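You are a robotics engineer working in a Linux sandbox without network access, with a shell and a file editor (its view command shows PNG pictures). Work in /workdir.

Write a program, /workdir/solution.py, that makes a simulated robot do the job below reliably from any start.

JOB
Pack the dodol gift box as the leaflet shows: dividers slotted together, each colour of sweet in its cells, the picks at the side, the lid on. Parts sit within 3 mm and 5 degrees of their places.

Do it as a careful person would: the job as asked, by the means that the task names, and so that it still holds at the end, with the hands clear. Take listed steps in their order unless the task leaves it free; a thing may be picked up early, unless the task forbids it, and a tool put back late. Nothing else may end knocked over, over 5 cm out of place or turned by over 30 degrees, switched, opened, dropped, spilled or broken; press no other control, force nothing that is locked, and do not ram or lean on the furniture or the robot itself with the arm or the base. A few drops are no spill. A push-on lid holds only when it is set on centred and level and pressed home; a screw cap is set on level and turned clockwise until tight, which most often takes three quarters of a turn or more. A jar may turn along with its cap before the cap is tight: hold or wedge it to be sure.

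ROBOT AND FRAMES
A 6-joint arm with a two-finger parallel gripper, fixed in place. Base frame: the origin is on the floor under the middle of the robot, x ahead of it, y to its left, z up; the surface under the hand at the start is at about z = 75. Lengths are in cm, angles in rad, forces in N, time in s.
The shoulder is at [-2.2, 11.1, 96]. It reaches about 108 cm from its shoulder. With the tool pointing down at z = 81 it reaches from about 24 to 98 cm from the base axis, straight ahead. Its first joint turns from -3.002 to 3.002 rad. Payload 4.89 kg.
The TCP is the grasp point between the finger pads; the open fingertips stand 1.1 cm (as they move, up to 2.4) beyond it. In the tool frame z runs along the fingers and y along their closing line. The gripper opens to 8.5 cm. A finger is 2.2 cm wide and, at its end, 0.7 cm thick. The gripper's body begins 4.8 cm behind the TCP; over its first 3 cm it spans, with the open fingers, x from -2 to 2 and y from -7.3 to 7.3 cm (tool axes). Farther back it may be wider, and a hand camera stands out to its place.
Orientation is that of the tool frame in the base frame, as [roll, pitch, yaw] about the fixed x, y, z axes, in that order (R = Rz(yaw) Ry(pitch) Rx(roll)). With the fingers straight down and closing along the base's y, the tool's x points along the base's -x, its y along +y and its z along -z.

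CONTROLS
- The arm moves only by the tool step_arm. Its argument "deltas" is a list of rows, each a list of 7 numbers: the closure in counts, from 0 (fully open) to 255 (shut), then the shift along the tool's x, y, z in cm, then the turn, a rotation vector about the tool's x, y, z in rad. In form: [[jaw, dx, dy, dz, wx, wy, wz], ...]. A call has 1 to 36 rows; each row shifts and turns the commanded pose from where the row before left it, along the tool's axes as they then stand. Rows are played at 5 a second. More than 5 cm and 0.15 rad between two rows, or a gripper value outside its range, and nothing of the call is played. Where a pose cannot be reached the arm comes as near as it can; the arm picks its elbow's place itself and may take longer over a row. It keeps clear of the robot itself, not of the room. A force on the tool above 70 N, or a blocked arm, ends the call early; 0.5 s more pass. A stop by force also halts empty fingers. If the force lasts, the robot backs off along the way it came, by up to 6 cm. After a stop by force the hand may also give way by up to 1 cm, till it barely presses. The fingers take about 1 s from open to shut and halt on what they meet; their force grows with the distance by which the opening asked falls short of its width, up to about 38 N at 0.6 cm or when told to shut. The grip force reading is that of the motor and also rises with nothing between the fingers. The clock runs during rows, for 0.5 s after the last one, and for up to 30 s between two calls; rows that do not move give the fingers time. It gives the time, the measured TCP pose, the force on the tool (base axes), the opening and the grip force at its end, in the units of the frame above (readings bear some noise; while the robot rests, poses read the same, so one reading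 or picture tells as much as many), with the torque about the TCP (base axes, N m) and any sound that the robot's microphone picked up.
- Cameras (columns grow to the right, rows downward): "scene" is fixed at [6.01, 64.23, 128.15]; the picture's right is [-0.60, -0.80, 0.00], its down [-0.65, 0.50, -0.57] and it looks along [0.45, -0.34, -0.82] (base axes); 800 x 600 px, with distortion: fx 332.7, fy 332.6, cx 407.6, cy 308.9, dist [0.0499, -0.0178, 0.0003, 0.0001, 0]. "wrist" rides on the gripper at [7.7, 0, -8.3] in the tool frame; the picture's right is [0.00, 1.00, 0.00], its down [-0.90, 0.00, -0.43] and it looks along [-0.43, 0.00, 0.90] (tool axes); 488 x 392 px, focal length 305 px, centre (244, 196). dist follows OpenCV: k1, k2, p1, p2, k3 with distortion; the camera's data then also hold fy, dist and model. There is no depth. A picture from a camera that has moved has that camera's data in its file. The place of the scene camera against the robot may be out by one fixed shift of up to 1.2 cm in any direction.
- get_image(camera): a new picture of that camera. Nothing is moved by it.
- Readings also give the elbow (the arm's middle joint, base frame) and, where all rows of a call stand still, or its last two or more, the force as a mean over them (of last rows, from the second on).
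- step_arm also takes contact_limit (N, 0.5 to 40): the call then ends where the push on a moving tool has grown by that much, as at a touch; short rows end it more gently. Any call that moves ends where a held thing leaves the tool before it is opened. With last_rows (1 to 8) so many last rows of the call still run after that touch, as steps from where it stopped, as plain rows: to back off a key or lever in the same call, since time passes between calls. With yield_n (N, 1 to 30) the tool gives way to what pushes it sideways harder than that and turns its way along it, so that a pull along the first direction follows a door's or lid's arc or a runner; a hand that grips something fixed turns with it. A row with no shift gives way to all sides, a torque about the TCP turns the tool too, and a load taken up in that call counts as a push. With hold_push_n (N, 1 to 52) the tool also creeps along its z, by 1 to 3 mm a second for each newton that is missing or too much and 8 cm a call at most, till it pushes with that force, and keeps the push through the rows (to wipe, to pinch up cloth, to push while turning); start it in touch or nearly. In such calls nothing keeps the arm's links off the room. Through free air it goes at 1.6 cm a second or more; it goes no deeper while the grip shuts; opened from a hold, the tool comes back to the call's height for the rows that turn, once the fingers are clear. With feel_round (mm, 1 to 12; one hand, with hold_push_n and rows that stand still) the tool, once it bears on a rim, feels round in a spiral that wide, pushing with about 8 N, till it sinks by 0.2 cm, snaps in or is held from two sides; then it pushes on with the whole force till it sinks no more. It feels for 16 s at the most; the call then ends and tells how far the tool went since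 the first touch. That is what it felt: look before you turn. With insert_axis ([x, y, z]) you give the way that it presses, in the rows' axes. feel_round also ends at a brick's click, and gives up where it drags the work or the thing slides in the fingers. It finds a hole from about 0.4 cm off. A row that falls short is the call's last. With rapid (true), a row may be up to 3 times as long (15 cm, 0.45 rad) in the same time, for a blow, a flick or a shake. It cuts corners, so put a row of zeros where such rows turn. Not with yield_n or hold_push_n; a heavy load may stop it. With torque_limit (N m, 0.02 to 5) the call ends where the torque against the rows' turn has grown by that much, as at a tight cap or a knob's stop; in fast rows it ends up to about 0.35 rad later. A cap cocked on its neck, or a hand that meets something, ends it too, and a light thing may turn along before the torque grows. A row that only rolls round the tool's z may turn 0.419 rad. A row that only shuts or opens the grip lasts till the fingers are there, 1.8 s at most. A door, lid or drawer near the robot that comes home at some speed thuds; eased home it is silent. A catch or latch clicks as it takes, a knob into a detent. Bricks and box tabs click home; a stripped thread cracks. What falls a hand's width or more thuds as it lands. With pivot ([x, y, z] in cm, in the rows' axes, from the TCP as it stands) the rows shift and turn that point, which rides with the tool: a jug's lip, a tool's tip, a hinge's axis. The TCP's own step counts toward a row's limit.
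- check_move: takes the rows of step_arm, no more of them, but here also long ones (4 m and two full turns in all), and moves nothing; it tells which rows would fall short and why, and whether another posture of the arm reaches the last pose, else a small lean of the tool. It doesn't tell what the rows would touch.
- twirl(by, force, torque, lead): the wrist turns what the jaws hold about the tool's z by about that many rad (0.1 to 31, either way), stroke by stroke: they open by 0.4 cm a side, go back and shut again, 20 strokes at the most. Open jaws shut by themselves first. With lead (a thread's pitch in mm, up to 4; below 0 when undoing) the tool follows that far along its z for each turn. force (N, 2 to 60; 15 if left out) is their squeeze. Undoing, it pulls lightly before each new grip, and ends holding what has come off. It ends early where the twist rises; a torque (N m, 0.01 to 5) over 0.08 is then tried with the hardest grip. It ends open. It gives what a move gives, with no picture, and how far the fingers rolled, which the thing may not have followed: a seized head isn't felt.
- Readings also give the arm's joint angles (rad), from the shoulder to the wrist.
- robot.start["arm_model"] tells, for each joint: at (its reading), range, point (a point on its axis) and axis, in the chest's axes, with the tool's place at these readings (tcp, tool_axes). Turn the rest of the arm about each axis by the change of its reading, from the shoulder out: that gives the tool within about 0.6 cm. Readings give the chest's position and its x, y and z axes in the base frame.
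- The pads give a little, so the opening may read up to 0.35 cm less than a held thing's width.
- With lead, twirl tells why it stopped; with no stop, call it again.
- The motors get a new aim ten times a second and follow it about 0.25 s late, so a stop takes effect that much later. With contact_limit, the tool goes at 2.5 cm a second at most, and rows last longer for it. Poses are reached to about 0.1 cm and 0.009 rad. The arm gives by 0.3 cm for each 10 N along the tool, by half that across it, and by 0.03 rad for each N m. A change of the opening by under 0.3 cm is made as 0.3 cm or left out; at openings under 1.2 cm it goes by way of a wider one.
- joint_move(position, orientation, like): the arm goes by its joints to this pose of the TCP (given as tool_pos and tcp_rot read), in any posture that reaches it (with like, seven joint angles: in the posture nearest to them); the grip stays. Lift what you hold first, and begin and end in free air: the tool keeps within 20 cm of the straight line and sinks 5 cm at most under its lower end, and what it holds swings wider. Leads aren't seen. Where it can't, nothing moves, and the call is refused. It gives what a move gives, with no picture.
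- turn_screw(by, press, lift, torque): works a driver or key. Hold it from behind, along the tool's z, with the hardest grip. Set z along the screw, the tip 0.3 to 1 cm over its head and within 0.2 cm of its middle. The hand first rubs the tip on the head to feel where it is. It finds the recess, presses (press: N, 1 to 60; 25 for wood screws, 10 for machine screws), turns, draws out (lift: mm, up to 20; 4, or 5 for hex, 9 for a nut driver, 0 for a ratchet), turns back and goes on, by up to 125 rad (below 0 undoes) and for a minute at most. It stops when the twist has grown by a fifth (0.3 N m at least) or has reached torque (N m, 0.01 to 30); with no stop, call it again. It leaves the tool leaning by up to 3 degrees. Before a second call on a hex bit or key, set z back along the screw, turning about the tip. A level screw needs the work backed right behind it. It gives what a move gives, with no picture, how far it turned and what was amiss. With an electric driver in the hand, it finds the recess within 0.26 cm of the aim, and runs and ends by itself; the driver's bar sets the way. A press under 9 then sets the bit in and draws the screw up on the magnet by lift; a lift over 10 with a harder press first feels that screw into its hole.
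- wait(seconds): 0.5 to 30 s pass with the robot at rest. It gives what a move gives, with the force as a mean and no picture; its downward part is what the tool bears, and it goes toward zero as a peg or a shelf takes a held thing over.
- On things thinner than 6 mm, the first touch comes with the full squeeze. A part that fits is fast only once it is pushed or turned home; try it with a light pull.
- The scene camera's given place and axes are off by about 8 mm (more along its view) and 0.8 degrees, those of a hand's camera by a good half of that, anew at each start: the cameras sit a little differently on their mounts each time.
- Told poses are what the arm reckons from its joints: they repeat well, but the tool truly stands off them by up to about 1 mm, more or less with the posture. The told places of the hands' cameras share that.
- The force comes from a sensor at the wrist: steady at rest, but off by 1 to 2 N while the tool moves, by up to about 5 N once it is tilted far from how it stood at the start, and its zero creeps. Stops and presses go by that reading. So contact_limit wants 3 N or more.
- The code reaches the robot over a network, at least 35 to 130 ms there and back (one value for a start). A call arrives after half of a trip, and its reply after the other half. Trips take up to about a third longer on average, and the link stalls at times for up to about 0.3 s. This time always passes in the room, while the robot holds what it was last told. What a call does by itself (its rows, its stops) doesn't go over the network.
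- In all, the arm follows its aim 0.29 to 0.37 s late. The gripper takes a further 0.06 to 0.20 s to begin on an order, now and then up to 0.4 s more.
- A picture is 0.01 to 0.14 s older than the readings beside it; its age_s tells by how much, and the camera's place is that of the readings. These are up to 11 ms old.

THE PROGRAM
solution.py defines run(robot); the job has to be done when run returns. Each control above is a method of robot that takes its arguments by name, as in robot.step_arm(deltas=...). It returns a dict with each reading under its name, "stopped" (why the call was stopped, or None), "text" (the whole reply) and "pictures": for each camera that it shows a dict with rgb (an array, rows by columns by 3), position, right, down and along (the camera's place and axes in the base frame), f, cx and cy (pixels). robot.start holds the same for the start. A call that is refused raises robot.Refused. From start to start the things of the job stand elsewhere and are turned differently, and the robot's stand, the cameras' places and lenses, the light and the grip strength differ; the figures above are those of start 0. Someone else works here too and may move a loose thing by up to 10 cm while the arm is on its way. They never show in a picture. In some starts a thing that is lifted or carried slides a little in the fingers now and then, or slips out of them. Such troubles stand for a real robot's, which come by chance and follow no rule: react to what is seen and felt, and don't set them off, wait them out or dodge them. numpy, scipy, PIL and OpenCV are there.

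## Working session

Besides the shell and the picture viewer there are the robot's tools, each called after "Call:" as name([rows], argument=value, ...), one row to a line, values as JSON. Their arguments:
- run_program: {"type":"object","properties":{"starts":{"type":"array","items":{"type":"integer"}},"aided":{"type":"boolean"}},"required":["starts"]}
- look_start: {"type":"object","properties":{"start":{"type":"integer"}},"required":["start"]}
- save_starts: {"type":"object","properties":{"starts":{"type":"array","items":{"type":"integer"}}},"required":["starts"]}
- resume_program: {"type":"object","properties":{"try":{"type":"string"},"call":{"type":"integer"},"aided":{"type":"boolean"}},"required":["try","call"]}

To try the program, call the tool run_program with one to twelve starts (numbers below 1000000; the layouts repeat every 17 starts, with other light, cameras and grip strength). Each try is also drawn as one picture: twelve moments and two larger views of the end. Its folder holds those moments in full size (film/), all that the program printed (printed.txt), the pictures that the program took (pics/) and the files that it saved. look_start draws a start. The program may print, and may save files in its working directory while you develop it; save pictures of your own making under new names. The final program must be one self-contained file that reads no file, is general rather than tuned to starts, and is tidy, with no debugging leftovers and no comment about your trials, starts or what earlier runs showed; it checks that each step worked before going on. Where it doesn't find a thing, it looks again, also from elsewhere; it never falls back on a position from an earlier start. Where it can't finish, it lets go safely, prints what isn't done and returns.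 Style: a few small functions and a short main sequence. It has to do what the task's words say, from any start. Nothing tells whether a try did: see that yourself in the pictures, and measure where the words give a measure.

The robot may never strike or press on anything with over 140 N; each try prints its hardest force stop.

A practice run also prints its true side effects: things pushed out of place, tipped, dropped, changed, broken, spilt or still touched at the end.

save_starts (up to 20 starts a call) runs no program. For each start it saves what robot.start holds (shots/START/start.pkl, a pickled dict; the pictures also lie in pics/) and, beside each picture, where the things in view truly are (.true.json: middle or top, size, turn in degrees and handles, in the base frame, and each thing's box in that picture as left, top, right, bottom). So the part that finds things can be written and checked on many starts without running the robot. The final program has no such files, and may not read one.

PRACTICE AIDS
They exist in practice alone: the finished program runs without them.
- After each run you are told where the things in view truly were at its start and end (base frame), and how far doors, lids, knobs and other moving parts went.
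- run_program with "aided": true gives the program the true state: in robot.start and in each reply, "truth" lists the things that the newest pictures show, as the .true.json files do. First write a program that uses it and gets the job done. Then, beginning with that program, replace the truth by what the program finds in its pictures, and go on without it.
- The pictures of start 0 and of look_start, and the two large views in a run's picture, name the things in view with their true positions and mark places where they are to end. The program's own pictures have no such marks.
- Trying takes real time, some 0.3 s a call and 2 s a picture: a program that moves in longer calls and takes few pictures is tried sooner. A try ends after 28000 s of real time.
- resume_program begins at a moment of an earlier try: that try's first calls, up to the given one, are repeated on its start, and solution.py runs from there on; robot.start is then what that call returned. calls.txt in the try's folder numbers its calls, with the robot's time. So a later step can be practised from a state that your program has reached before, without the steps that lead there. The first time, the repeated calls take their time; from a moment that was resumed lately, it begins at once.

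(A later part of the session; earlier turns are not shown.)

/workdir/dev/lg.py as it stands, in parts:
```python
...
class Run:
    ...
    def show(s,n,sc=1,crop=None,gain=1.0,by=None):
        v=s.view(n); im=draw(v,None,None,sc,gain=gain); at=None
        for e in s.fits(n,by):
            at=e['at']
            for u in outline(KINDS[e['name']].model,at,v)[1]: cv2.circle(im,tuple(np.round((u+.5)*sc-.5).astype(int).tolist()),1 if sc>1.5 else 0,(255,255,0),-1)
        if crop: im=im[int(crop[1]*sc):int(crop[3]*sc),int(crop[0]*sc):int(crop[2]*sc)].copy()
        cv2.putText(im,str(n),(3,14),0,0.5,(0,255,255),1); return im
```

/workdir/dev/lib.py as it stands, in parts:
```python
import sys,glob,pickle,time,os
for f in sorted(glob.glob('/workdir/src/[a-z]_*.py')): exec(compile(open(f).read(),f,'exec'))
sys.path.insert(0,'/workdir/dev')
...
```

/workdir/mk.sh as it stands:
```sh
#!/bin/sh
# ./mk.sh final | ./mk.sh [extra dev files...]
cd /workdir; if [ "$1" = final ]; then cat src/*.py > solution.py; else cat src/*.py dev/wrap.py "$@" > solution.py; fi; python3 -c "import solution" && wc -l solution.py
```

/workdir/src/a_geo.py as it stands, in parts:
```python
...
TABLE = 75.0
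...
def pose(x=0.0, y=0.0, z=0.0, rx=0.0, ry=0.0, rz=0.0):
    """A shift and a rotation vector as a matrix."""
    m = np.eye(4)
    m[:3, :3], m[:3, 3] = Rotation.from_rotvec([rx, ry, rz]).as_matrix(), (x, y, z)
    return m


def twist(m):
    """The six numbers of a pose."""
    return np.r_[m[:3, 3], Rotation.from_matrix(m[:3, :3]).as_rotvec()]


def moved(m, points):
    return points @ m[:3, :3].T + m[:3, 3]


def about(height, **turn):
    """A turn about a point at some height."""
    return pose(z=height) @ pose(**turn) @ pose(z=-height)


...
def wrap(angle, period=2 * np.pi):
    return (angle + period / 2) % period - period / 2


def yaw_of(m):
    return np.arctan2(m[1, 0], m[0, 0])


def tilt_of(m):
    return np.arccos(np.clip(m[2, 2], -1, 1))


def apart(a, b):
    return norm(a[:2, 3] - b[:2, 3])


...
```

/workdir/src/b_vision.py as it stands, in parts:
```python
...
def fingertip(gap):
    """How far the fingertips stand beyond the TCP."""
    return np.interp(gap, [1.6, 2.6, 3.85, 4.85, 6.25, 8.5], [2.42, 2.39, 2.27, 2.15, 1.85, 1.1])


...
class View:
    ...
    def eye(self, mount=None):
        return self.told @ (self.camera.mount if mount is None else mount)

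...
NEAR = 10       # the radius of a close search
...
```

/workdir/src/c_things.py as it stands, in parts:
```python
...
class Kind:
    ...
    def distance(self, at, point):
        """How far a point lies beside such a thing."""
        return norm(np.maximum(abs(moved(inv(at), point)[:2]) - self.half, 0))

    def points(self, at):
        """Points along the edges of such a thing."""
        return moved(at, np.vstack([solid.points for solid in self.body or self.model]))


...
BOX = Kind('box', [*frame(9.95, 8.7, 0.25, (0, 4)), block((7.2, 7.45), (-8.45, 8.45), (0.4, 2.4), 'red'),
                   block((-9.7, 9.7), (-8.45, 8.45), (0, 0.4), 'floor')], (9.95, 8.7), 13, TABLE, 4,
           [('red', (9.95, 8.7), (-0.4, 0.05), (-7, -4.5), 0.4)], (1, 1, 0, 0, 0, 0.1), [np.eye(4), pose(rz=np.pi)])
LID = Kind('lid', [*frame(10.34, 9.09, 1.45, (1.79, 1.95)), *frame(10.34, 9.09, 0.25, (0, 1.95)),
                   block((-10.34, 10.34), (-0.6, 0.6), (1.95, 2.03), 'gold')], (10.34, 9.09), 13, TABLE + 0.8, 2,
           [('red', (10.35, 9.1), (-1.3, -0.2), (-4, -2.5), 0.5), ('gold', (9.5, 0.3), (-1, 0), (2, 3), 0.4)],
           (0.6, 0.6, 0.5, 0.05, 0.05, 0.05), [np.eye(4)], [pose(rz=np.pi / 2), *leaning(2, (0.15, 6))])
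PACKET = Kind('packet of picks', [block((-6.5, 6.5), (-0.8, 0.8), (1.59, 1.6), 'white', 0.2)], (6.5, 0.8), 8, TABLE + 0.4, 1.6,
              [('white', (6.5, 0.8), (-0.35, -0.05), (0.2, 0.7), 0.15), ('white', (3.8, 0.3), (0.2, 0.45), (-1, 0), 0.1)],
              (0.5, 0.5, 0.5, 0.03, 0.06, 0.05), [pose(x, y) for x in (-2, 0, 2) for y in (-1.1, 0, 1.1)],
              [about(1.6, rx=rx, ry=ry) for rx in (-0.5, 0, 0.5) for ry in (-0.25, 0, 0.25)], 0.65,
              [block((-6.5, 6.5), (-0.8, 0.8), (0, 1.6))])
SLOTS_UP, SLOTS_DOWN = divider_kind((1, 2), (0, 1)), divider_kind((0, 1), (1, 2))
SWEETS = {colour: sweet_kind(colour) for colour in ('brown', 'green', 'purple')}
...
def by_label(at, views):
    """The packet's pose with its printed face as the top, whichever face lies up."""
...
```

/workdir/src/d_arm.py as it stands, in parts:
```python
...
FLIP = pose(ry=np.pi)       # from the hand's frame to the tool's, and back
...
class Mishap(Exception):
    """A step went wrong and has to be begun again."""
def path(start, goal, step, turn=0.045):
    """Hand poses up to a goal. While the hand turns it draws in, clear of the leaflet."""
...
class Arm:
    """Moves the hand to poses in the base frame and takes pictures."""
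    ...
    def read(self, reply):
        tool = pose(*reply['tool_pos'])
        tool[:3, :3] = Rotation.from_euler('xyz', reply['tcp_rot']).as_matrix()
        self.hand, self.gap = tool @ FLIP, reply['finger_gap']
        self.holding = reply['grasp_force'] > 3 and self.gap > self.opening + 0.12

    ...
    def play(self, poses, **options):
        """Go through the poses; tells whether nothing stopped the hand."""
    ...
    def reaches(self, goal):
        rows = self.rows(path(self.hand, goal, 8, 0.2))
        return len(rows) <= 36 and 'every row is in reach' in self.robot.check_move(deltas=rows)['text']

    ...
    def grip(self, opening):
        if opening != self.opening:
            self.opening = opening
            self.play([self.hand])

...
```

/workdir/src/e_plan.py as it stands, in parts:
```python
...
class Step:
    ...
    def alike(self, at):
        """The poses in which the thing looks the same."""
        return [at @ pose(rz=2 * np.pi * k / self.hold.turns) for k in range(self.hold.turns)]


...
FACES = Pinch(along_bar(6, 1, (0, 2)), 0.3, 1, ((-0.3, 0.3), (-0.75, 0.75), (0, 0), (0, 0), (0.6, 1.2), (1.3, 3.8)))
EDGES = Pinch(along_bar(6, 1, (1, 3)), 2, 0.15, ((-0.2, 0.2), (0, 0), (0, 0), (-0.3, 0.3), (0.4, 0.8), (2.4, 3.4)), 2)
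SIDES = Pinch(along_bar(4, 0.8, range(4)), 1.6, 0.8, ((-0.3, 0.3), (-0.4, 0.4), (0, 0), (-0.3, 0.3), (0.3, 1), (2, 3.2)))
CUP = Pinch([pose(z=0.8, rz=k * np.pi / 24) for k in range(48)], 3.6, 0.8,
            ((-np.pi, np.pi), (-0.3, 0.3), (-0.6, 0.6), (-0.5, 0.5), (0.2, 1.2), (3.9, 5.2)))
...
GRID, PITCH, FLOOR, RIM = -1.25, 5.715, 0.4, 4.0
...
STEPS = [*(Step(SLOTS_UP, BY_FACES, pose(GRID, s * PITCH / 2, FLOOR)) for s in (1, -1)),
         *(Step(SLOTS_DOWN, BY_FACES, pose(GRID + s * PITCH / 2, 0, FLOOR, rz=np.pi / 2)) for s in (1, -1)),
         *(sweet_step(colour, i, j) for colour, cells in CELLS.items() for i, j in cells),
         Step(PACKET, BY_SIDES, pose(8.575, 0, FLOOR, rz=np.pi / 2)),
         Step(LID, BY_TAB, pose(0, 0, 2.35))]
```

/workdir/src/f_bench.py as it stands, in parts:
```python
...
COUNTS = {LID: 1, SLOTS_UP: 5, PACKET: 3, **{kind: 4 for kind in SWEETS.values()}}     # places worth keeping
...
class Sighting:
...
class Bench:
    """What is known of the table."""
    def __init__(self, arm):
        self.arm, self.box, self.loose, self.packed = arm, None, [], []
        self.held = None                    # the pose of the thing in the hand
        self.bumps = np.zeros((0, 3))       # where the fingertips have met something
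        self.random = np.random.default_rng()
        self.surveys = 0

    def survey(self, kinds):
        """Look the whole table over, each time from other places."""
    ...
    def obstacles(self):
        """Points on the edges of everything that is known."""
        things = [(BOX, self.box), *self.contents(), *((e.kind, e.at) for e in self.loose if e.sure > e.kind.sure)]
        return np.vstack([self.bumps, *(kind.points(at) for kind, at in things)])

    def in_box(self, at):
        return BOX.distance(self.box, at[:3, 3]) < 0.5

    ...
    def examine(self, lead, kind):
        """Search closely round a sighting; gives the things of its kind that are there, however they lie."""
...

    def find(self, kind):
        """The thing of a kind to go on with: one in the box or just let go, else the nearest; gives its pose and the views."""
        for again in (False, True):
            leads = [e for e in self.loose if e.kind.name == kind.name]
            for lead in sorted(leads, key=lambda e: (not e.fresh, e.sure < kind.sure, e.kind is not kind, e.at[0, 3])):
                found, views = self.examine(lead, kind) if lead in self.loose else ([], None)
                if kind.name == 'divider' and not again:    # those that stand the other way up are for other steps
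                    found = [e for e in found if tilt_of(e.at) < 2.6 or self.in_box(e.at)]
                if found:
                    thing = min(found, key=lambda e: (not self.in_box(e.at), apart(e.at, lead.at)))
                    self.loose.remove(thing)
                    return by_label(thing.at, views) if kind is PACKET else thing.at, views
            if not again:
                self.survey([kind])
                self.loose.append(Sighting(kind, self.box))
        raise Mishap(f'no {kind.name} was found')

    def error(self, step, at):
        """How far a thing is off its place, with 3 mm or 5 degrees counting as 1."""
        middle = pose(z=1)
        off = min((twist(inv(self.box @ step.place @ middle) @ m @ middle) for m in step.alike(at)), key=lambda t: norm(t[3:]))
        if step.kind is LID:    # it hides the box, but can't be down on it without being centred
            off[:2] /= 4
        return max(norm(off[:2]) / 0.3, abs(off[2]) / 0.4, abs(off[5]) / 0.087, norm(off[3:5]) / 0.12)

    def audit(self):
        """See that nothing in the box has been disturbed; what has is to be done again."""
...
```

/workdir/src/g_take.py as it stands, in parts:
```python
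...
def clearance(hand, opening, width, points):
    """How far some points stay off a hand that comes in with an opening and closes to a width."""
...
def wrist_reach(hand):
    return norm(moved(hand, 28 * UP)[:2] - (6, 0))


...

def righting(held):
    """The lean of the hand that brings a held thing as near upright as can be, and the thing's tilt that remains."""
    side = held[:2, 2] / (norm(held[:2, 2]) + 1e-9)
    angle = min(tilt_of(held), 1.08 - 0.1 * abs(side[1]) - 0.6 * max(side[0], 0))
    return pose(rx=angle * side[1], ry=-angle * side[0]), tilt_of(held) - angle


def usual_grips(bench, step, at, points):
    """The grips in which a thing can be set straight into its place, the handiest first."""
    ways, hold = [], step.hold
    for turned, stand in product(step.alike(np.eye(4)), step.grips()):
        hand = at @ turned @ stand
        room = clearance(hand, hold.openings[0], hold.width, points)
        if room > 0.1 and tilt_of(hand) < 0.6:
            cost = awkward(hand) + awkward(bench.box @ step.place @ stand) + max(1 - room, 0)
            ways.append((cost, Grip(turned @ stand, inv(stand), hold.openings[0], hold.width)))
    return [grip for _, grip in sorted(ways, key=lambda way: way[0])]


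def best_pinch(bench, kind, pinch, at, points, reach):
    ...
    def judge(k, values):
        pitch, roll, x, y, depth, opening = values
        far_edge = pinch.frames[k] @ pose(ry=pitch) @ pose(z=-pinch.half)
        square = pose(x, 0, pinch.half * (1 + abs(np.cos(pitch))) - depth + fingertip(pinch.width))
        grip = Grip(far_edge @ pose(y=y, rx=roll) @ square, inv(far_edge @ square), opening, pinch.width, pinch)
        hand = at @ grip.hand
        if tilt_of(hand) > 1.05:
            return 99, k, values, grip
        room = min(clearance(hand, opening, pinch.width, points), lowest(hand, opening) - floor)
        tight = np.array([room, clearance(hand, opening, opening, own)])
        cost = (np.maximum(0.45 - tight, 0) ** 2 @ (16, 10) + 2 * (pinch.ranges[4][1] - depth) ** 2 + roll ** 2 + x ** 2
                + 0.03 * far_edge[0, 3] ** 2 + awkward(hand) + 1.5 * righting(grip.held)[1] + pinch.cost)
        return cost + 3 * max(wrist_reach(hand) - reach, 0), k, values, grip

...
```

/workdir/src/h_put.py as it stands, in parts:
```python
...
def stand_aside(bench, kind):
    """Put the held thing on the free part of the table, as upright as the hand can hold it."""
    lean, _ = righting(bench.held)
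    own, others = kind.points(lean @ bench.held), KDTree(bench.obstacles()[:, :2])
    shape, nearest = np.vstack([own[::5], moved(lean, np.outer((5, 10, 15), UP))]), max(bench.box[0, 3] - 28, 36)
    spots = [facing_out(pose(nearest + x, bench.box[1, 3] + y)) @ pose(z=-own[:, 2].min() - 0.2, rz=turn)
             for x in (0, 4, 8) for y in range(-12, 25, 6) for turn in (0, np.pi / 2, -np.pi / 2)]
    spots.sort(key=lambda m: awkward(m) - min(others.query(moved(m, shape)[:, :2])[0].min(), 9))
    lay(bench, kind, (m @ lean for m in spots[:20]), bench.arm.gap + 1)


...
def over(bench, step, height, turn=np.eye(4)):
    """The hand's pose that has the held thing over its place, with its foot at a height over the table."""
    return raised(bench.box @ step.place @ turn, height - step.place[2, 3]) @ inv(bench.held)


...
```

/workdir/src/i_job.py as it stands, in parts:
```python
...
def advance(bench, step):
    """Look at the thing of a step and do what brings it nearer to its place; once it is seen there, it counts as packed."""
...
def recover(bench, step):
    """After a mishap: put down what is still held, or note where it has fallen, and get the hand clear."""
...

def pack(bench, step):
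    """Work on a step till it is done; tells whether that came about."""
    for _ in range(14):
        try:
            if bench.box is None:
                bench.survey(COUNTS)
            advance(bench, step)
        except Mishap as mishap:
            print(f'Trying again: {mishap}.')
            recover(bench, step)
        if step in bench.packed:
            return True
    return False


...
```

```bash
cd /workdir && python3 - <<'E'
import re
p='src/i_job.py'; s=open(p).read()
i=s.index('def pack(bench, step):')
s=s[:i]+'''def work_on(bench, step):
    """One round of work on the step that is due. Before the last two steps the box is looked over."""
    if bench.box is None:
        bench.survey(COUNTS)
    elif step.kind in (PACKET, LID) and bench.audited is not step:
        bench.audit()
        bench.audited = step
    else:
        advance(bench, step)


def run(robot):
    bench, rounds = Bench(Arm(robot)), dict.fromkeys(STEPS, 0)
    while (due := [step for step in STEPS if step not in bench.packed]) and rounds[due[0]] < 16:
        rounds[due[0]] += 1
        try:
            work_on(bench, due[0])
        except Mishap as mishap:
            print(f'Trying again: {mishap}.')
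            recover(bench, due[0])
    print('Not done: ' + ', '.join(step.kind.name for step in due) if due else 'The box is packed.')
    bench.arm.play(path(bench.arm.hand, pose(40, 15, TABLE + 30), 3))
'''
open(p,'w').write(s)
p='src/f_bench.py'; s=open(p).read()
s=s.replace("        self.surveys = 0\n","        self.surveys, self.audited = 0, None\n")
open(p,'w').write(s)
E
cat > dev/wrap.py <<'E'

# ================================================================ dev logging
import pickle as _pk, time as _tm, traceback as _tb, sys as _sys
_LOG=open('log.txt','w'); _VIEWS=[]; _EV=[]; _N=[0]; _R=[None]
_print=print
def _p(*a):
    _print(f'[{_N[0]}]',*a,file=_LOG,flush=True)
def print(*a):
    _p('PRINT',*a)
    if not a[0].startswith('Trying'): _print(*a)
def _f(m):
    t=twist(m); return '('+' '.join(f'{v:.2f}' for v in t[:3])+' | '+' '.join(f'{v:.1f}' for v in np.degrees(t[3:]))+')'
def _w(m): return f'{m[0,3]:.1f},{m[1,3]:.1f},{m[2,3]-75:.1f} y{np.degrees(yaw_of(m)):.0f} t{np.degrees(tilt_of(m)):.0f}'
class _Proxy:
    def __init__(s,r): s.r=r; s.start=r.start; s.Refused=r.Refused; s.truth=None; s.t=0; _R[0]=s
    def __getattr__(s,n):
        f=getattr(s.r,n)
        def g(**k):
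            _N[0]+=1
            try: rep=f(**k)
            except s.Refused as e: _p('  REFUSED',n,str(e)[:150]); raise
            s.last=rep; s.t=rep.get('time',s.t)
            if n=='step_arm': s.arm=rep
            if rep.get('truth'): s.truth=rep['truth']
            if rep.get('stopped'): _p('  STOP',rep['stopped'][:60],'t',rep.get('time'),rep.get('tool_pos'),'F',rep.get('force'),'T',rep.get('wrist_torque'),'gap',rep.get('finger_gap'))
            for l in rep.get('text','').split('\n'):
                if 'sound' in l or 'hear' in l: _p('  SOUND',l)
            return rep
        return g
_KINDS={'box':BOX,'lid':LID,'packet':PACKET,'up':SLOTS_UP,'down':SLOTS_DOWN,**SWEETS}
_TN={'box':'red gift','lid':'window','packet':'bamboo','up':'slotted','down':'slotted','brown':'brown','green':'green','purple':'purple'}
def _name(model): return next((n for n,k in _KINDS.items() if k.model is model),'?')
def _tr(kind,at):
    n=_name(kind.model); T=[q for q in _R[0].truth or [] if q['name'].startswith(_TN[n])]
    if not T: return ''
    c=moved(at,np.array([0,0,{'box':2,'lid':2.15,'packet':.8,'up':1,'down':1}.get(n,1.5)])); q=min(T,key=lambda q:norm(c-q['centre']))
    return '<err '+' '.join(f'{v:.2f}' for v in c-q['centre'])+f" y{q['yaw']:.0f} t{q['tilt']}>"
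def _true_error(step):
    n=_name(step.kind.model); T=_R[0].truth or []; B=[q for q in T if q['name'].startswith('red gift')]; T=[q for q in T if q['name'].startswith(_TN[n])]
    if not(B and T): return ''
    box=pose(*B[0]['centre'][:2],75,rz=np.radians(B[0]['yaw'])); seat=inv(box@step.place); q=min(T,key=lambda q:norm(moved(seat,np.array(q['centre']))[:2])+abs(wrap(np.radians(q['yaw'])-yaw_of(box@step.place),2*np.pi/step.hold.turns)))
    x,y,z=moved(seat,np.array(q['centre'])); return f"<true {x:.2f} {y:.2f} z{q['centre'][2]} turn {np.degrees(wrap(np.radians(q['yaw'])-yaw_of(box@step.place),2*np.pi/step.hold.turns)):.0f} t{q['tilt']}>"
_look=Arm.look
def _look2(s):
    v=_look(s); v.n=_N[0]; v.truth=s.robot.last.get('truth')
    _VIEWS.append(dict(n=v.n,hand=v.hand,gap=s.gap,told=v.told,truth=v.truth,by=_sys._getframe(1).f_code.co_name,mount=s.camera.mount,gain=s.camera.gain)); return v
Arm.look=_look2
def _ev(by,model,views,at,r,log=True):
    if log: _p('  fit',by,_name(model),[v.n for v in views],f'{r[1]:.2f}','moved',_f(inv(at)@r[0]))
    _EV.append(dict(n=_N[0],by=by,name=_name(model),views=[v.n for v in views],init=at,at=r[0],sure=r[1]))
_fit=fit
def fit(model,at,views,*a,**k):
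    r=_fit(model,at,views,*a,**k); by=_sys._getframe(1).f_code.co_name
    if by in('pick','calibrate','audit'): _ev(by,model,views,at,r)
    return r
_refit=refit
def refit(model,at,views,*a,**k):
    r=_refit(model,at,views,*a,**k); by=_sys._getframe(1).f_code.co_name
    _ev(by,model,views,at,r,by!='look_round' or r[1]<.5 or apart(at,r[0])>.7); return r
def _trace(o,n,show=lambda a,r:'',before=None):
    f=getattr(o,n) if o else globals()[n]
    def g(*a,**k):
        if before: _p(n,before(a))
        try: r=f(*a,**k)
        except Mishap as m:
            if not getattr(m,'told',0): _p('MISHAP in',n,m); m.told=1
            raise
        s=show(a,r)
        if s: _p(n,s)
        return r
    if o: setattr(o,n,g)
    else: globals()[n]=g
def _examined(a,r):
    for e in r[0]: _ev('examine',e.kind.model,r[1],a[1].at,(e.at,e.sure),False)
    return f'{_name(a[2].model)} lead {_w(a[1].at)} {a[1].sure:.2f} {[v.n for v in r[1]]}: '+'; '.join(f'{_w(e.at)} {e.sure:.2f} {_tr(e.kind,e.at)}' for e in r[0])
_F=lambda arm:f'z {arm.hand[2,3]-75:.2f} F {arm.robot.arm["force"]}'
_trace(Arm,'feel',lambda a,r:f'short {r:.2f} {_F(a[0])}' if r>.25 else '')
_trace(Arm,'grip',lambda a,r:f'{a[1]:.2f} gap {a[0].gap} {a[0].robot.arm["grasp_force"]}N' if _sys._getframe(2).f_code.co_name in('pick','slide_sweet') else '')
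_trace(Arm,'settle',lambda a,r:f'off {a[2](a[0].hand):.2f}' if a[2](a[0].hand)>1 else '')
_trace(Bench,'survey',lambda a,r:'; '.join(f'{_name(e.kind.model)} {e.at[0,3]:.0f},{e.at[1,3]:.0f} {e.sure:.2f}' for e in a[0].loose)+' mount '+_f(a[0].arm.camera.mount))
_trace(Bench,'examine',_examined)
_trace(Bench,'find_box',lambda a,r:_w(a[0].box)+_tr(BOX,a[0].box))
_trace(Bench,'error',lambda a,r:f'{_name(a[1].kind.model)} #{STEPS.index(a[1])} {r:.2f} '+_f(inv(a[0].box@a[1].place)@min(a[1].alike(a[2]),key=lambda m:abs(wrap(yaw_of(m)-yaw_of(a[0].box@a[1].place)))))+_true_error(a[1]) if r<4 else '')
_trace(None,'rock_down',lambda a,r:_F(a[0].arm))
_PN={id(p):n for n,p in dict(FACES=FACES,EDGES=EDGES,SIDES=SIDES,CUP=CUP,usual=None).items()}
_trace(None,'choose_grip',lambda a,r:f'{_PN[id(r.pinch)]} hand {_w(a[2]@r.hand)} open {r.opening:.2f} held {_f(r.held)} room {clearance(a[2]@r.hand,r.opening,r.width,a[0].obstacles()):.2f}')
_trace(None,'pick',lambda a,r:f'held {_f(a[0].held)}')
for _n in('stand_aside','lay_on_corner','slide_sweet','place','recover'): _trace(None,_n,before=lambda a:'')
_trace(None,'lay',lambda a,r:f'at {_w(a[0].loose[-1].at)}')
_trace(None,'work_on',before=lambda a:f'======= #{STEPS.index(a[1])} {_name(a[1].kind.model)} t {_R[0].t}')
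_run=run
def run(robot):
    t=_tm.time()
    try: _run(_Proxy(robot))
    except BaseException:
        _p(_tb.format_exc()); _print('CRASH',_tb.format_exc()[-200:])
    finally:
        _p('real',round(_tm.time()-t),'cpu',round(_tm.process_time())); _pk.dump(dict(views=_VIEWS,ev=_EV),open('log.pkl','wb'))
E
sed -i "s/^KINDS=.*/KINDS={'box':BOX,'lid':LID,'packet':PACKET,'up':SLOTS_UP,'down':SLOTS_DOWN,**SWEETS}/" dev/lg.py
cat > dev/fake.py <<'E'
# smoke test: kinematic fake robot with an oracle in place of vision
import os,sys,glob,pickle,time
os.makedirs('/tmp/fake',exist_ok=True); os.chdir('/tmp/fake')
for f in sorted(glob.glob('/workdir/src/[a-z]_*.py')): exec(compile(open(f).read(),f,'exec'))
NOM=np.eye(4); NOM[:3,:3]=np.array([[0,1,0],[-0.9023,0,-0.4311],[-0.4311,0,0.9023]]).T; NOM[:3,3]=[7.7,0,-8.3]
BOXAT=pose(72,26,75,rz=0.4)
W=[[BOX,BOXAT],[LID,pose(77,-9,75.8,rz=1)],[PACKET,pose(51,-2,75.4,rz=.3)]]
W+=[[SLOTS_UP,pose(45,50+4*k,75.8)@about(1,rx=np.pi*(k>1))] for k in range(4)]
W+=[[kind,pose(45+8*j+20*(i==2),-16+14*(i==1)*3+70*(i==2),75.6,rz=j)] for i,kind in enumerate(SWEETS.values()) for j in range(3)]
def cands(model):
    for k,at in W:
        if k.model is model: yield at
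        elif k is SLOTS_UP and model is SLOTS_DOWN.model: yield at@about(1,rx=np.pi)
def fit(model,at,views,freedom,reaches=(8,),mount_freedom=None):
    n=3 if any(model is k.model for k in SWEETS.values()) else 1 if model is BOX.model else 2
    c=[m@pose(rz=2*np.pi*k/n) for m in cands(model) for k in range(n)]; m=min(c,key=lambda m:norm(m[:3,3]-at[:3,3])+.1*norm(twist(inv(at)@m)[3:]))
    return (m,.9) if norm(m[:3,3]-at[:3,3])<2.5 else (at,.1)
def spot(views,kind,middle,count,anyhow=False): return [m for m in cands(kind.model) if norm(m[:2,3]-middle)<(NEAR if anyhow else 30)][:count]
def measure(kind,rough,views,reach=8): return fit(kind.model,rough,views,0)
measure_anyhow=measure
class Robot:
    class Refused(Exception): pass
    def __init__(s,drops): s.tool=pose(40,42,99)@FLIP; s.gap=8.5; s.t=0; s.held=None; s.drops=drops; s.lifts=0; s.start=s.get_image()
    def rep(s,**k): return dict(tool_pos=s.tool[:3,3].round(2).tolist(),tcp_rot=Rotation.from_matrix(s.tool[:3,:3]).as_euler('xyz'),finger_gap=s.gap,grasp_force=20*bool(s.held),stopped=None,time=round(s.t),text='',force=[0,0,0],**k)
    def get_image(s,camera=None):
        c=s.tool@NOM; return s.rep(pictures=dict(wrist=dict(rgb=np.full((392,488,3),128,np.uint8),f=305,cx=244,cy=196,position=c[:3,3],right=c[:3,0],down=c[:3,1],along=c[:3,2])))
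    def check_move(s,deltas):
        t=s.tool
        for r in deltas: t=t@pose(*r[1:])
        return dict(text='every row is in reach' if wrist_reach(t@FLIP)<92 else 'no')
    def step_arm(s,deltas,**k):
        assert 1<=len(deltas)<=36
        for r in deltas:
            assert 0<=r[0]<=255 and norm(r[1:4])<=5 and norm(r[4:])<=.15,r
            s.tool=s.tool@pose(*r[1:]); s.t+=.2; want=8.5-r[0]/30; hand=s.tool@FLIP
            if s.held and want>s.gap:
                w=s.held[0]; s.held=None
                if w[0] is not LID and w[1][2,3]<79 and tilt_of(w[1])<.2 or w[0] in SWEETS.values() and tilt_of(w[1])<1:
                    w[1]=pose(*w[1][:2,3],75.4 if BOX.distance(BOXAT,w[1][:3,3])<.1 else 75,rz=yaw_of(w[1]))
            if not s.held:
                if want<s.gap:
                    for w in W[1:]:
                        p=moved(inv(hand),w[0].points(w[1])); p=p[(abs(p[:,0])<1.1)&(p[:,2]>-fingertip(want))&(p[:,2]<2)&(abs(p[:,1])<s.gap/2)]
                        width=np.ptp(p[:,1]) if len(p) else 0
                        if w[0] is LID and norm(hand[:2,3]-w[1][:2,3])<2: width=.6
                        if width>want: s.held=(w,inv(hand)@w[1]); s.gap=round(width,2); s.lifts+=1; break
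                if not s.held: s.gap=want
            if s.held:
                s.held[0][1]=hand@s.held[1]
                if s.lifts in s.drops and s.held[0][1][2,3]>80 and BOX.distance(BOXAT,hand[:3,3])<1:
                    s.held[0][1]=s.drops.pop(s.lifts)(s.held[0][1]); s.held=None; s.gap=want; r=s.rep(); r.update(stopped='the held thing left',wrist_torque=0); return r
        s.t+=.5; return s.rep()
exec(open('/workdir/dev/wrap.py').read())
D={'0':{},'1':{1:lambda m:BOXAT@pose(0,0,.55)@pose(rx=np.pi/2)@pose(z=-1),6:lambda m:BOXAT@pose(GRID+.5,PITCH,.4,rz=.4)},
   '2':{5:lambda m:BOXAT@pose(GRID,0,2.2)@pose(rx=2.48)@pose(z=-1.5)},'3':{1:lambda m:pose(50,20,75.15)@pose(rx=np.pi/2),14+2:lambda m:BOXAT@pose(0,0,3.3)@about(.8,rx=np.pi/2)}}
run(Robot(D[sys.argv[1]]))
E
export OMP_NUM_THREADS=1; time python3 dev/fake.py 0; grep -v "fit " /tmp/fake/log.txt | cut -c1-170 | head -24;  tail -4 /tmp/fake/log.txt | cut -c1-200
```

```text
Not done: lid
[0] work_on ======= #0 up t 0
[20] survey lid 77,-9 0.90; up 45,50 0.90; up 45,54 0.90; up 45,58 0.90; up 45,62 0.90; packet 51,-2 0.90; brown 45,-16 0.90; brown 53,-16 0.90; brown 61,-16 0.90; green 
[20] work_on ======= #0 up t 36
[29] examine up lead 45.0,50.0,0.8 y0 t0 0.90 [23, 26, 29]: 45.0,50.0,0.8 y0 t0 0.90 ; 45.0,54.0,0.8 y0 t0 0.90 ; 45.0,58.0,2.8 y0 t180 0.90 
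[30] choose_grip usual hand 44.2,50.0,4.1 y0 t0 open 2.00 held (0.80 0.00 -3.27 | 0.0 0.0 0.0) room 1.54
[36] grip 0.00 gap 0.3 20N
[38] pick held (0.80 0.00 -3.27 | -0.0 -0.0 0.0)
[38] place 
[49] rock_down z 4.28 F [0, 0, 0]
[53] work_on ======= #0 up t 98
[63] examine up lead 69.7,28.1,0.4 y23 t0 0.00 [57, 60, 63]: 69.7,28.1,0.4 y23 t0 0.90 
[63] error up #0 0.01 (0.00 0.00 0.00 | 0.0 0.0 -0.0)
[63] work_on ======= #1 up t 106
[72] examine up lead 45.0,62.0,2.8 y0 t180 0.90 [66, 69, 72]: 45.0,62.0,2.8 y0 t180 0.90 ; 45.0,54.0,0.8 y0 t0 0.90 ; 45.0,58.0,2.8 y0 t180 0.90 
[73] choose_grip usual hand 44.2,54.0,4.1 y0 t0 open 2.00 held (0.80 0.00 -3.27 | 0.0 0.0 0.0) room 1.54
[79] grip 0.00 gap 0.3 20N
[81] pick held (0.80 -0.00 -3.27 | 0.0 -0.0 -0.0)
[81] place 
[92] rock_down z 4.28 F [0, 0, 0]
[96] work_on ======= #1 up t 174
[106] examine up lead 72.0,22.9,0.4 y23 t0 0.00 [100, 103, 106]: 72.0,22.9,0.4 y23 t0 0.90 ; 69.7,28.1,0.4 y23 t0 0.90 
[106] error up #1 0.00 (-0.00 -0.00 0.00 | 0.0 0.0 -0.0)
[106] work_on ======= #2 down t 183
[115] examine down lead 45.0,62.0,2.8 y0 t180 0.90 [109, 112, 115]: 45.0,62.0,0.8 y0 t0 0.90 ; 45.0,58.0,0.8 y0 t0 0.90 
[1052]   fit in_hand lid [1052] 0.90 moved (-0.00 0.00 -0.00 | -0.0 0.0 0.0)
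[1052]   fit track_box box [1052] 0.90 moved (0.00 0.00 0.00 | 0.0 0.0 0.0)
[1057] PRINT Not done: lid
[1058] real 5 cpu 6
numpy/_core/fromnumeric.py:3860: RuntimeWarning: Mean of empty slice.
  return _methods._mean(a, axis=axis, dtype=dtype,
numpy/_core/_methods.py:136: RuntimeWarning: invalid value encountered in divide
  ret = um.true_divide(

real	0m5.701s
user	0m5.450s
sys	0m0.142s
```

```bash
cd /workdir && grep -v "fit " /tmp/fake/log.txt | cut -c1-170 | grep -n "#14" -A6 | head -24; grep -c . /tmp/fake/log.txt; grep -E "MISHAP|aside|slide" /tmp/fake/log.txt | head
```

```text
161:[628] work_on ======= #14 lid t 880
162-[637] error up #0 0.01 (0.00 0.00 0.00 | 0.0 0.0 -0.0)
163-[637] error up #1 0.00 (-0.00 -0.00 0.00 | 0.0 0.0 -0.0)
164-[637] error down #2 0.50 (0.00 -0.00 -0.20 | -0.0 0.0 0.0)
165-[637] error down #3 0.50 (-0.00 -0.00 -0.20 | -0.0 -0.0 0.0)
166-[637] error brown #4 0.00 (0.00 -0.00 0.00 | 0.0 0.0 -0.0)
167-[637] error brown #5 0.00 (-0.00 0.00 0.00 | 0.0 0.0 -0.0)
--
176:[637] work_on ======= #14 lid t 887
177-[646] examine lid lead 77.0,-9.0,0.8 y57 t0 0.90 [640, 643, 646]: 77.0,-9.0,0.8 y57 t0 0.90 
178-[647] choose_grip usual hand 76.4,-10.0,5.8 y57 t0 open 2.80 held (1.20 0.00 -5.02 | 0.0 0.0 0.0) room 9.00
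179-[653] grip 0.00 gap 0.6 20N
180-[655] pick held (1.20 0.00 -5.02 | -0.0 0.0 0.0)
181-[655] place 
182:[665] work_on ======= #14 lid t 923
183-[675] examine lid lead 72.0,26.0,2.3 y23 t0 0.00 [669, 672, 675]: 72.0,26.0,1.4 y23 t0 0.90 
184:[675] error lid #14 2.50 (-0.00 0.00 -1.00 | 0.0 0.0 0.0)
185-[676] choose_grip usual hand 70.9,25.5,6.4 y23 t0 open 2.80 held (1.20 0.00 -5.02 | 0.0 0.0 0.0) room 0.77
186-[682] grip 0.00 gap 0.6 20N
187-[684] pick held (1.20 0.00 -5.02 | -0.0 0.0 0.0)
188-[684] place 
189:[693] work_on ======= #14 lid t 952
190-[703] examine lid lead 72.0,26.0,2.3 y23 t0 0.00 [697, 700, 703]: 72.0,26.0,1.3 y23 t0 0.90 
191:[703] error lid #14 2.50 (0.00 0.00 -1.00 | -0.0 0.0 -0.0)
528
[358] stand_aside 
[536] stand_aside 
```

```bash
cd /workdir && export OMP_NUM_THREADS=1; for k in 1 2 3; do python3 dev/fake.py $k 2>/dev/null; grep -v "fit " /tmp/fake/log.txt | awk '/#14/{exit} {print}' | grep -E "MISHAP|aside|slide|corner|lay|grip [A-Z]|PRINT|Error|File" | cut -c1-190 | head -24; done
```

```text
Not done: divider, divider, divider, divider, brown sweet, brown sweet, brown sweet, green sweet, green sweet, green sweet, purple sweet, purple sweet, purple sweet, packet of picks, lid
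[39] MISHAP in place a move was stopped
[39] PRINT Trying again: a move was stopped.
[53] choose_grip EDGES hand 72.0,26.0,2.7 y23 t0 open 3.40 held (0.00 1.00 -2.11 | 90.0 0.0 -0.0) room 3.73
[59] lay_on_corner 
[67] lay at 76.1,33.7,4.0 y-22 t90
[78] choose_grip FACES hand 75.2,31.4,6.1 y-21 t49 open 3.80 held (0.02 0.00 -3.22 | 0.0 -1.1 0.0) room 0.94
[83] MISHAP in pick the fingers missed the divider
[83] PRINT Trying again: the fingers missed the divider.
[97] choose_grip FACES hand 76.1,31.1,6.1 y-21 t49 open 3.74 held (-0.98 0.00 -3.24 | 0.0 -1.0 0.0) room 0.52
[102] MISHAP in pick the fingers missed the divider
[102] PRINT Trying again: the fingers missed the divider.
[116] choose_grip FACES hand 75.3,31.4,6.1 y-18 t50 open 3.80 held (0.07 0.00 -3.22 | 0.0 -4.3 0.0) room 0.82
[121] MISHAP in pick the fingers missed the divider
[121] PRINT Trying again: the fingers missed the divider.
[135] choose_grip FACES hand 74.2,31.8,6.1 y-22 t50 open 3.63 held (1.01 0.00 -3.24 | 0.0 -0.4 0.0) room 1.37
[140] MISHAP in pick the fingers missed the divider
[140] PRINT Trying again: the fingers missed the divider.
[154] choose_grip FACES hand 76.1,31.0,6.1 y-21 t50 open 3.80 held (-0.98 0.00 -3.25 | 0.0 -0.9 0.0) room 0.49
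[159] MISHAP in pick the fingers missed the divider
[159] PRINT Trying again: the fingers missed the divider.
[173] choose_grip FACES hand 75.2,31.5,6.2 y-23 t48 open 3.78 held (-0.01 0.00 -3.24 | 0.0 0.8 0.0) room 0.98
[178] MISHAP in pick the fingers missed the divider
[178] PRINT Trying again: the fingers missed the divider.
[192] choose_grip FACES hand 75.2,31.4,6.1 y-20 t49 open 3.80 held (0.04 0.00 -3.22 | 0.0 -2.1 0.0) room 0.91
Not done: lid
[214] MISHAP in place a move was stopped
[214] PRINT Trying again: a move was stopped.
[227] choose_grip CUP hand 70.9,26.2,5.1 y95 t1 open 4.99 held (0.22 0.00 -1.66 | 128.1 -85.6 -42.6) room 0.37
[233] stand_aside 
[242] lay at 43.0,43.0,1.4 y-49 t81
[253] choose_grip CUP hand 42.0,42.2,2.9 y51 t19 open 5.00 held (0.70 0.00 -1.85 | 52.0 -45.6 -86.9) room 4.81
[259] stand_aside 
[267] lay at 43.1,43.1,-0.2 y-53 t0
[425] choose_grip CUP hand 59.7,25.3,3.3 y17 t31 open 5.20 held (-0.10 -0.00 -3.04 | 26.4 23.2 94.8) room 0.44
[431] stand_aside 
[439] lay at 45.3,14.4,-0.1 y115 t4
[603] choose_grip CUP hand 81.1,53.8,3.3 y40 t4 open 5.20 held (-0.09 0.00 -2.71 | 2.3 3.0 75.0) room 4.98
[609] stand_aside 
[618] lay at 44.1,14.0,-0.2 y93 t0
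Not done: divider, divider, divider, brown sweet, brown sweet, brown sweet, green sweet, green sweet, green sweet, purple sweet, purple sweet, purple sweet, packet of picks, lid
[39] MISHAP in place a move was stopped
[39] PRINT Trying again: a move was stopped.
[126] choose_grip FACES hand 44.4,58.0,3.9 y0 t17 open 3.11 held (0.30 -0.00 -1.22 | -178.0 0.0 26.9) room 0.95
[132] stand_aside 
[141] lay at 43.3,43.3,8.4 y45 t101
[151] MISHAP in choose_grip the divider can not be reached
[151] PRINT Trying again: the divider can not be reached.
[162] MISHAP in choose_grip the divider can not be reached
[162] PRINT Trying again: the divider can not be reached.
[173] MISHAP in choose_grip the divider can not be reached
[173] PRINT Trying again: the divider can not be reached.
[184] MISHAP in choose_grip the divider can not be reached
[184] PRINT Trying again: the divider can not be reached.
[195] MISHAP in choose_grip the divider can not be reached
[195] PRINT Trying again: the divider can not be reached.
[206] MISHAP in choose_grip the divider can not be reached
[206] PRINT Trying again: the divider can not be reached.
[217] MISHAP in choose_grip the divider can not be reached
[217] PRINT Trying again: the divider can not be reached.
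[228] MISHAP in choose_grip the divider can not be reached
[228] PRINT Trying again: the divider can not be reached.
[239] MISHAP in choose_grip the divider can not be reached
[239] PRINT Trying again: the divider can not be reached.
[250] MISHAP in choose_grip the divider can not be reached
```

```bash
cd /workdir && python3 - <<'E'
p='src/g_take.py'; s=open(p).read()
i=s.index('def righting(held):'); j=s.index('def usual_grips')
s=s[:i]+'''def righting(kind, held):
    """The lean of the hand that brings a held thing as near upright as can be; a long thing is kept level."""
    long = kind.half[0] > 2 * kind.half[1]
    x, _, z = held[:3, 0] * np.sign(held[0, 0]) if long else np.cross((0, 1, 0), held[:3, 2])
    pitch, most = pose(ry=np.clip(np.arctan2(z, x), -0.48, 1.08)), 0.98 if long else 0.1
    return pose(rx=np.clip(np.arctan2(*(pitch @ held)[1:3, 2]), -most, most)) @ pitch


'''+s[j:]
s=s.replace("1.5 * righting(grip.held)[1] + pinch.cost)","1.5 * tilt_of(righting(kind, grip.held) @ grip.held) + pinch.cost)")
open(p,'w').write(s)
p='src/h_put.py'; s=open(p).read()
s=s.replace("lean, _ = righting(bench.held)","lean = righting(kind, bench.held)")
open(p,'w').write(s)
p='src/f_bench.py'; s=open(p).read()
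i=s.index('    def find(self, kind):'); j=s.index('    def error(self')
s=s[:i]+'''    def find(self, kind):
        """The thing of a kind to go on with: one just let go or in the box, else the nearest; gives its pose and the views."""
        def for_other_step(e):
            return kind.name == 'divider' and not self.in_box(e.at) and e.at[2, 2] * (1 if e.kind is kind else -1) < -0.9

        for search in ('known places', 'whole table', 'any way up'):
            if search == 'whole table':
                self.survey([kind])
                self.loose.append(Sighting(kind, self.box))
            leads = [e for e in self.loose if e.kind.name == kind.name]
            for lead in sorted(leads, key=lambda e: (not e.fresh, for_other_step(e), e.sure < kind.sure, e.at[0, 3])):
                found, views = self.examine(lead, kind) if lead in self.loose else ([], None)
                found = [e for e in found if search == 'any way up' or not for_other_step(e)]
                if found:
                    thing = min(found, key=lambda e: (not self.in_box(e.at), apart(e.at, lead.at)))
                    self.loose.remove(thing)
                    return by_label(thing.at, views) if kind is PACKET else thing.at, views
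        raise Mishap(f'no {kind.name} was found')

'''+s[j:]
open(p,'w').write(s)
E
export OMP_NUM_THREADS=1; sed -i 's/width=np.ptp(p\[:,1\]) if len(p) else 0/width=np.ptp(p[:,1]) if len(p) else 0; width=.3 if w[0] is SLOTS_UP and 0<width and want<.1 else width/' dev/fake.py
for k in 1 2 3; do python3 dev/fake.py $k 2>/dev/null; grep -v "fit " /tmp/fake/log.txt | awk '/#14/{exit} {print}' | grep -E "MISHAP|slide|lay |grip [A-Z]|Error|File" | cut -c1-150 | head -10; done; ./mk.sh
```

```text
Not done: lid
[39] MISHAP in place a move was stopped
[53] choose_grip EDGES hand 71.9,26.1,2.7 y23 t0 open 3.40 held (0.00 1.00 -2.12 | 90.0 -0.0 0.0) room 3.60
[67] lay at 76.1,33.7,4.0 y-22 t90
[78] choose_grip FACES hand 75.3,31.2,6.0 y-14 t52 open 3.80 held (0.15 0.00 -3.20 | 0.0 -8.4 0.0) room 0.78
[93] lay at 47.7,13.9,-0.2 y16 t0
[104] choose_grip FACES hand 48.0,12.8,2.9 y10 t20 open 3.02 held (-0.02 0.00 -3.29 | 0.0 1.1 0.0) room 6.51
[118] lay at 48.0,14.0,-0.2 y16 t0
[180] MISHAP in place a move was stopped
[194] choose_grip FACES hand 69.0,30.9,3.6 y46 t1 open 1.40 held (-0.02 0.00 -3.22 | 0.0 1.3 0.0) room 0.45
[208] lay at 48.0,44.0,-0.2 y43 t0
Not done: lid
[214] MISHAP in place a move was stopped
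[227] choose_grip CUP hand 70.7,26.0,5.1 y107 t0 open 4.49 held (0.47 0.00 -1.69 | 113.3 -99.4 -38.4) room 0.37
[242] lay at 43.1,43.1,1.4 y-46 t81
[253] choose_grip CUP hand 42.1,42.3,2.9 y50 t20 open 4.87 held (0.68 -0.00 -1.87 | 51.3 -45.0 -87.2) room 5.57
[267] lay at 43.1,43.1,-0.2 y-52 t0
[425] choose_grip CUP hand 60.2,25.3,3.0 y25 t28 open 4.85 held (-0.22 0.00 -2.62 | 22.0 22.0 88.0) room 0.35
[440] lay at 45.0,14.3,-0.2 y108 t1
[604] choose_grip CUP hand 80.8,54.0,3.3 y32 t3 open 5.20 held (0.01 0.00 -2.69 | 2.0 2.2 82.5) room 5.68
[619] lay at 44.1,14.0,-0.2 y100 t0
Not done: lid
[39] MISHAP in place a move was stopped
[126] choose_grip EDGES hand 50.0,18.8,2.3 y0 t0 open 3.40 held (0.00 1.00 -2.13 | 90.0 0.0 -0.0) room 1.54
[140] lay at 76.1,33.7,4.0 y-22 t90
[151] choose_grip FACES hand 73.4,32.4,6.1 y-21 t48 open 3.79 held (2.01 0.00 -3.20 | 0.0 -0.6 0.0) room 0.78
[166] lay at 45.4,42.6,-0.2 y-45 t0
[177] choose_grip FACES hand 45.0,41.6,2.8 y-37 t21 open 3.80 held (0.22 0.00 -3.18 | 0.0 -12.5 0.0) room 4.38
[191] lay at 47.6,43.7,-0.2 y43 t0
[480] choose_grip CUP hand 60.0,25.1,3.2 y25 t23 open 5.20 held (0.11 0.00 -2.87 | 18.1 18.1 88.7) room 0.41
[494] lay at 45.2,14.4,-0.2 y108 t0
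[587] MISHAP in place a move was stopped
1266 solution.py
```

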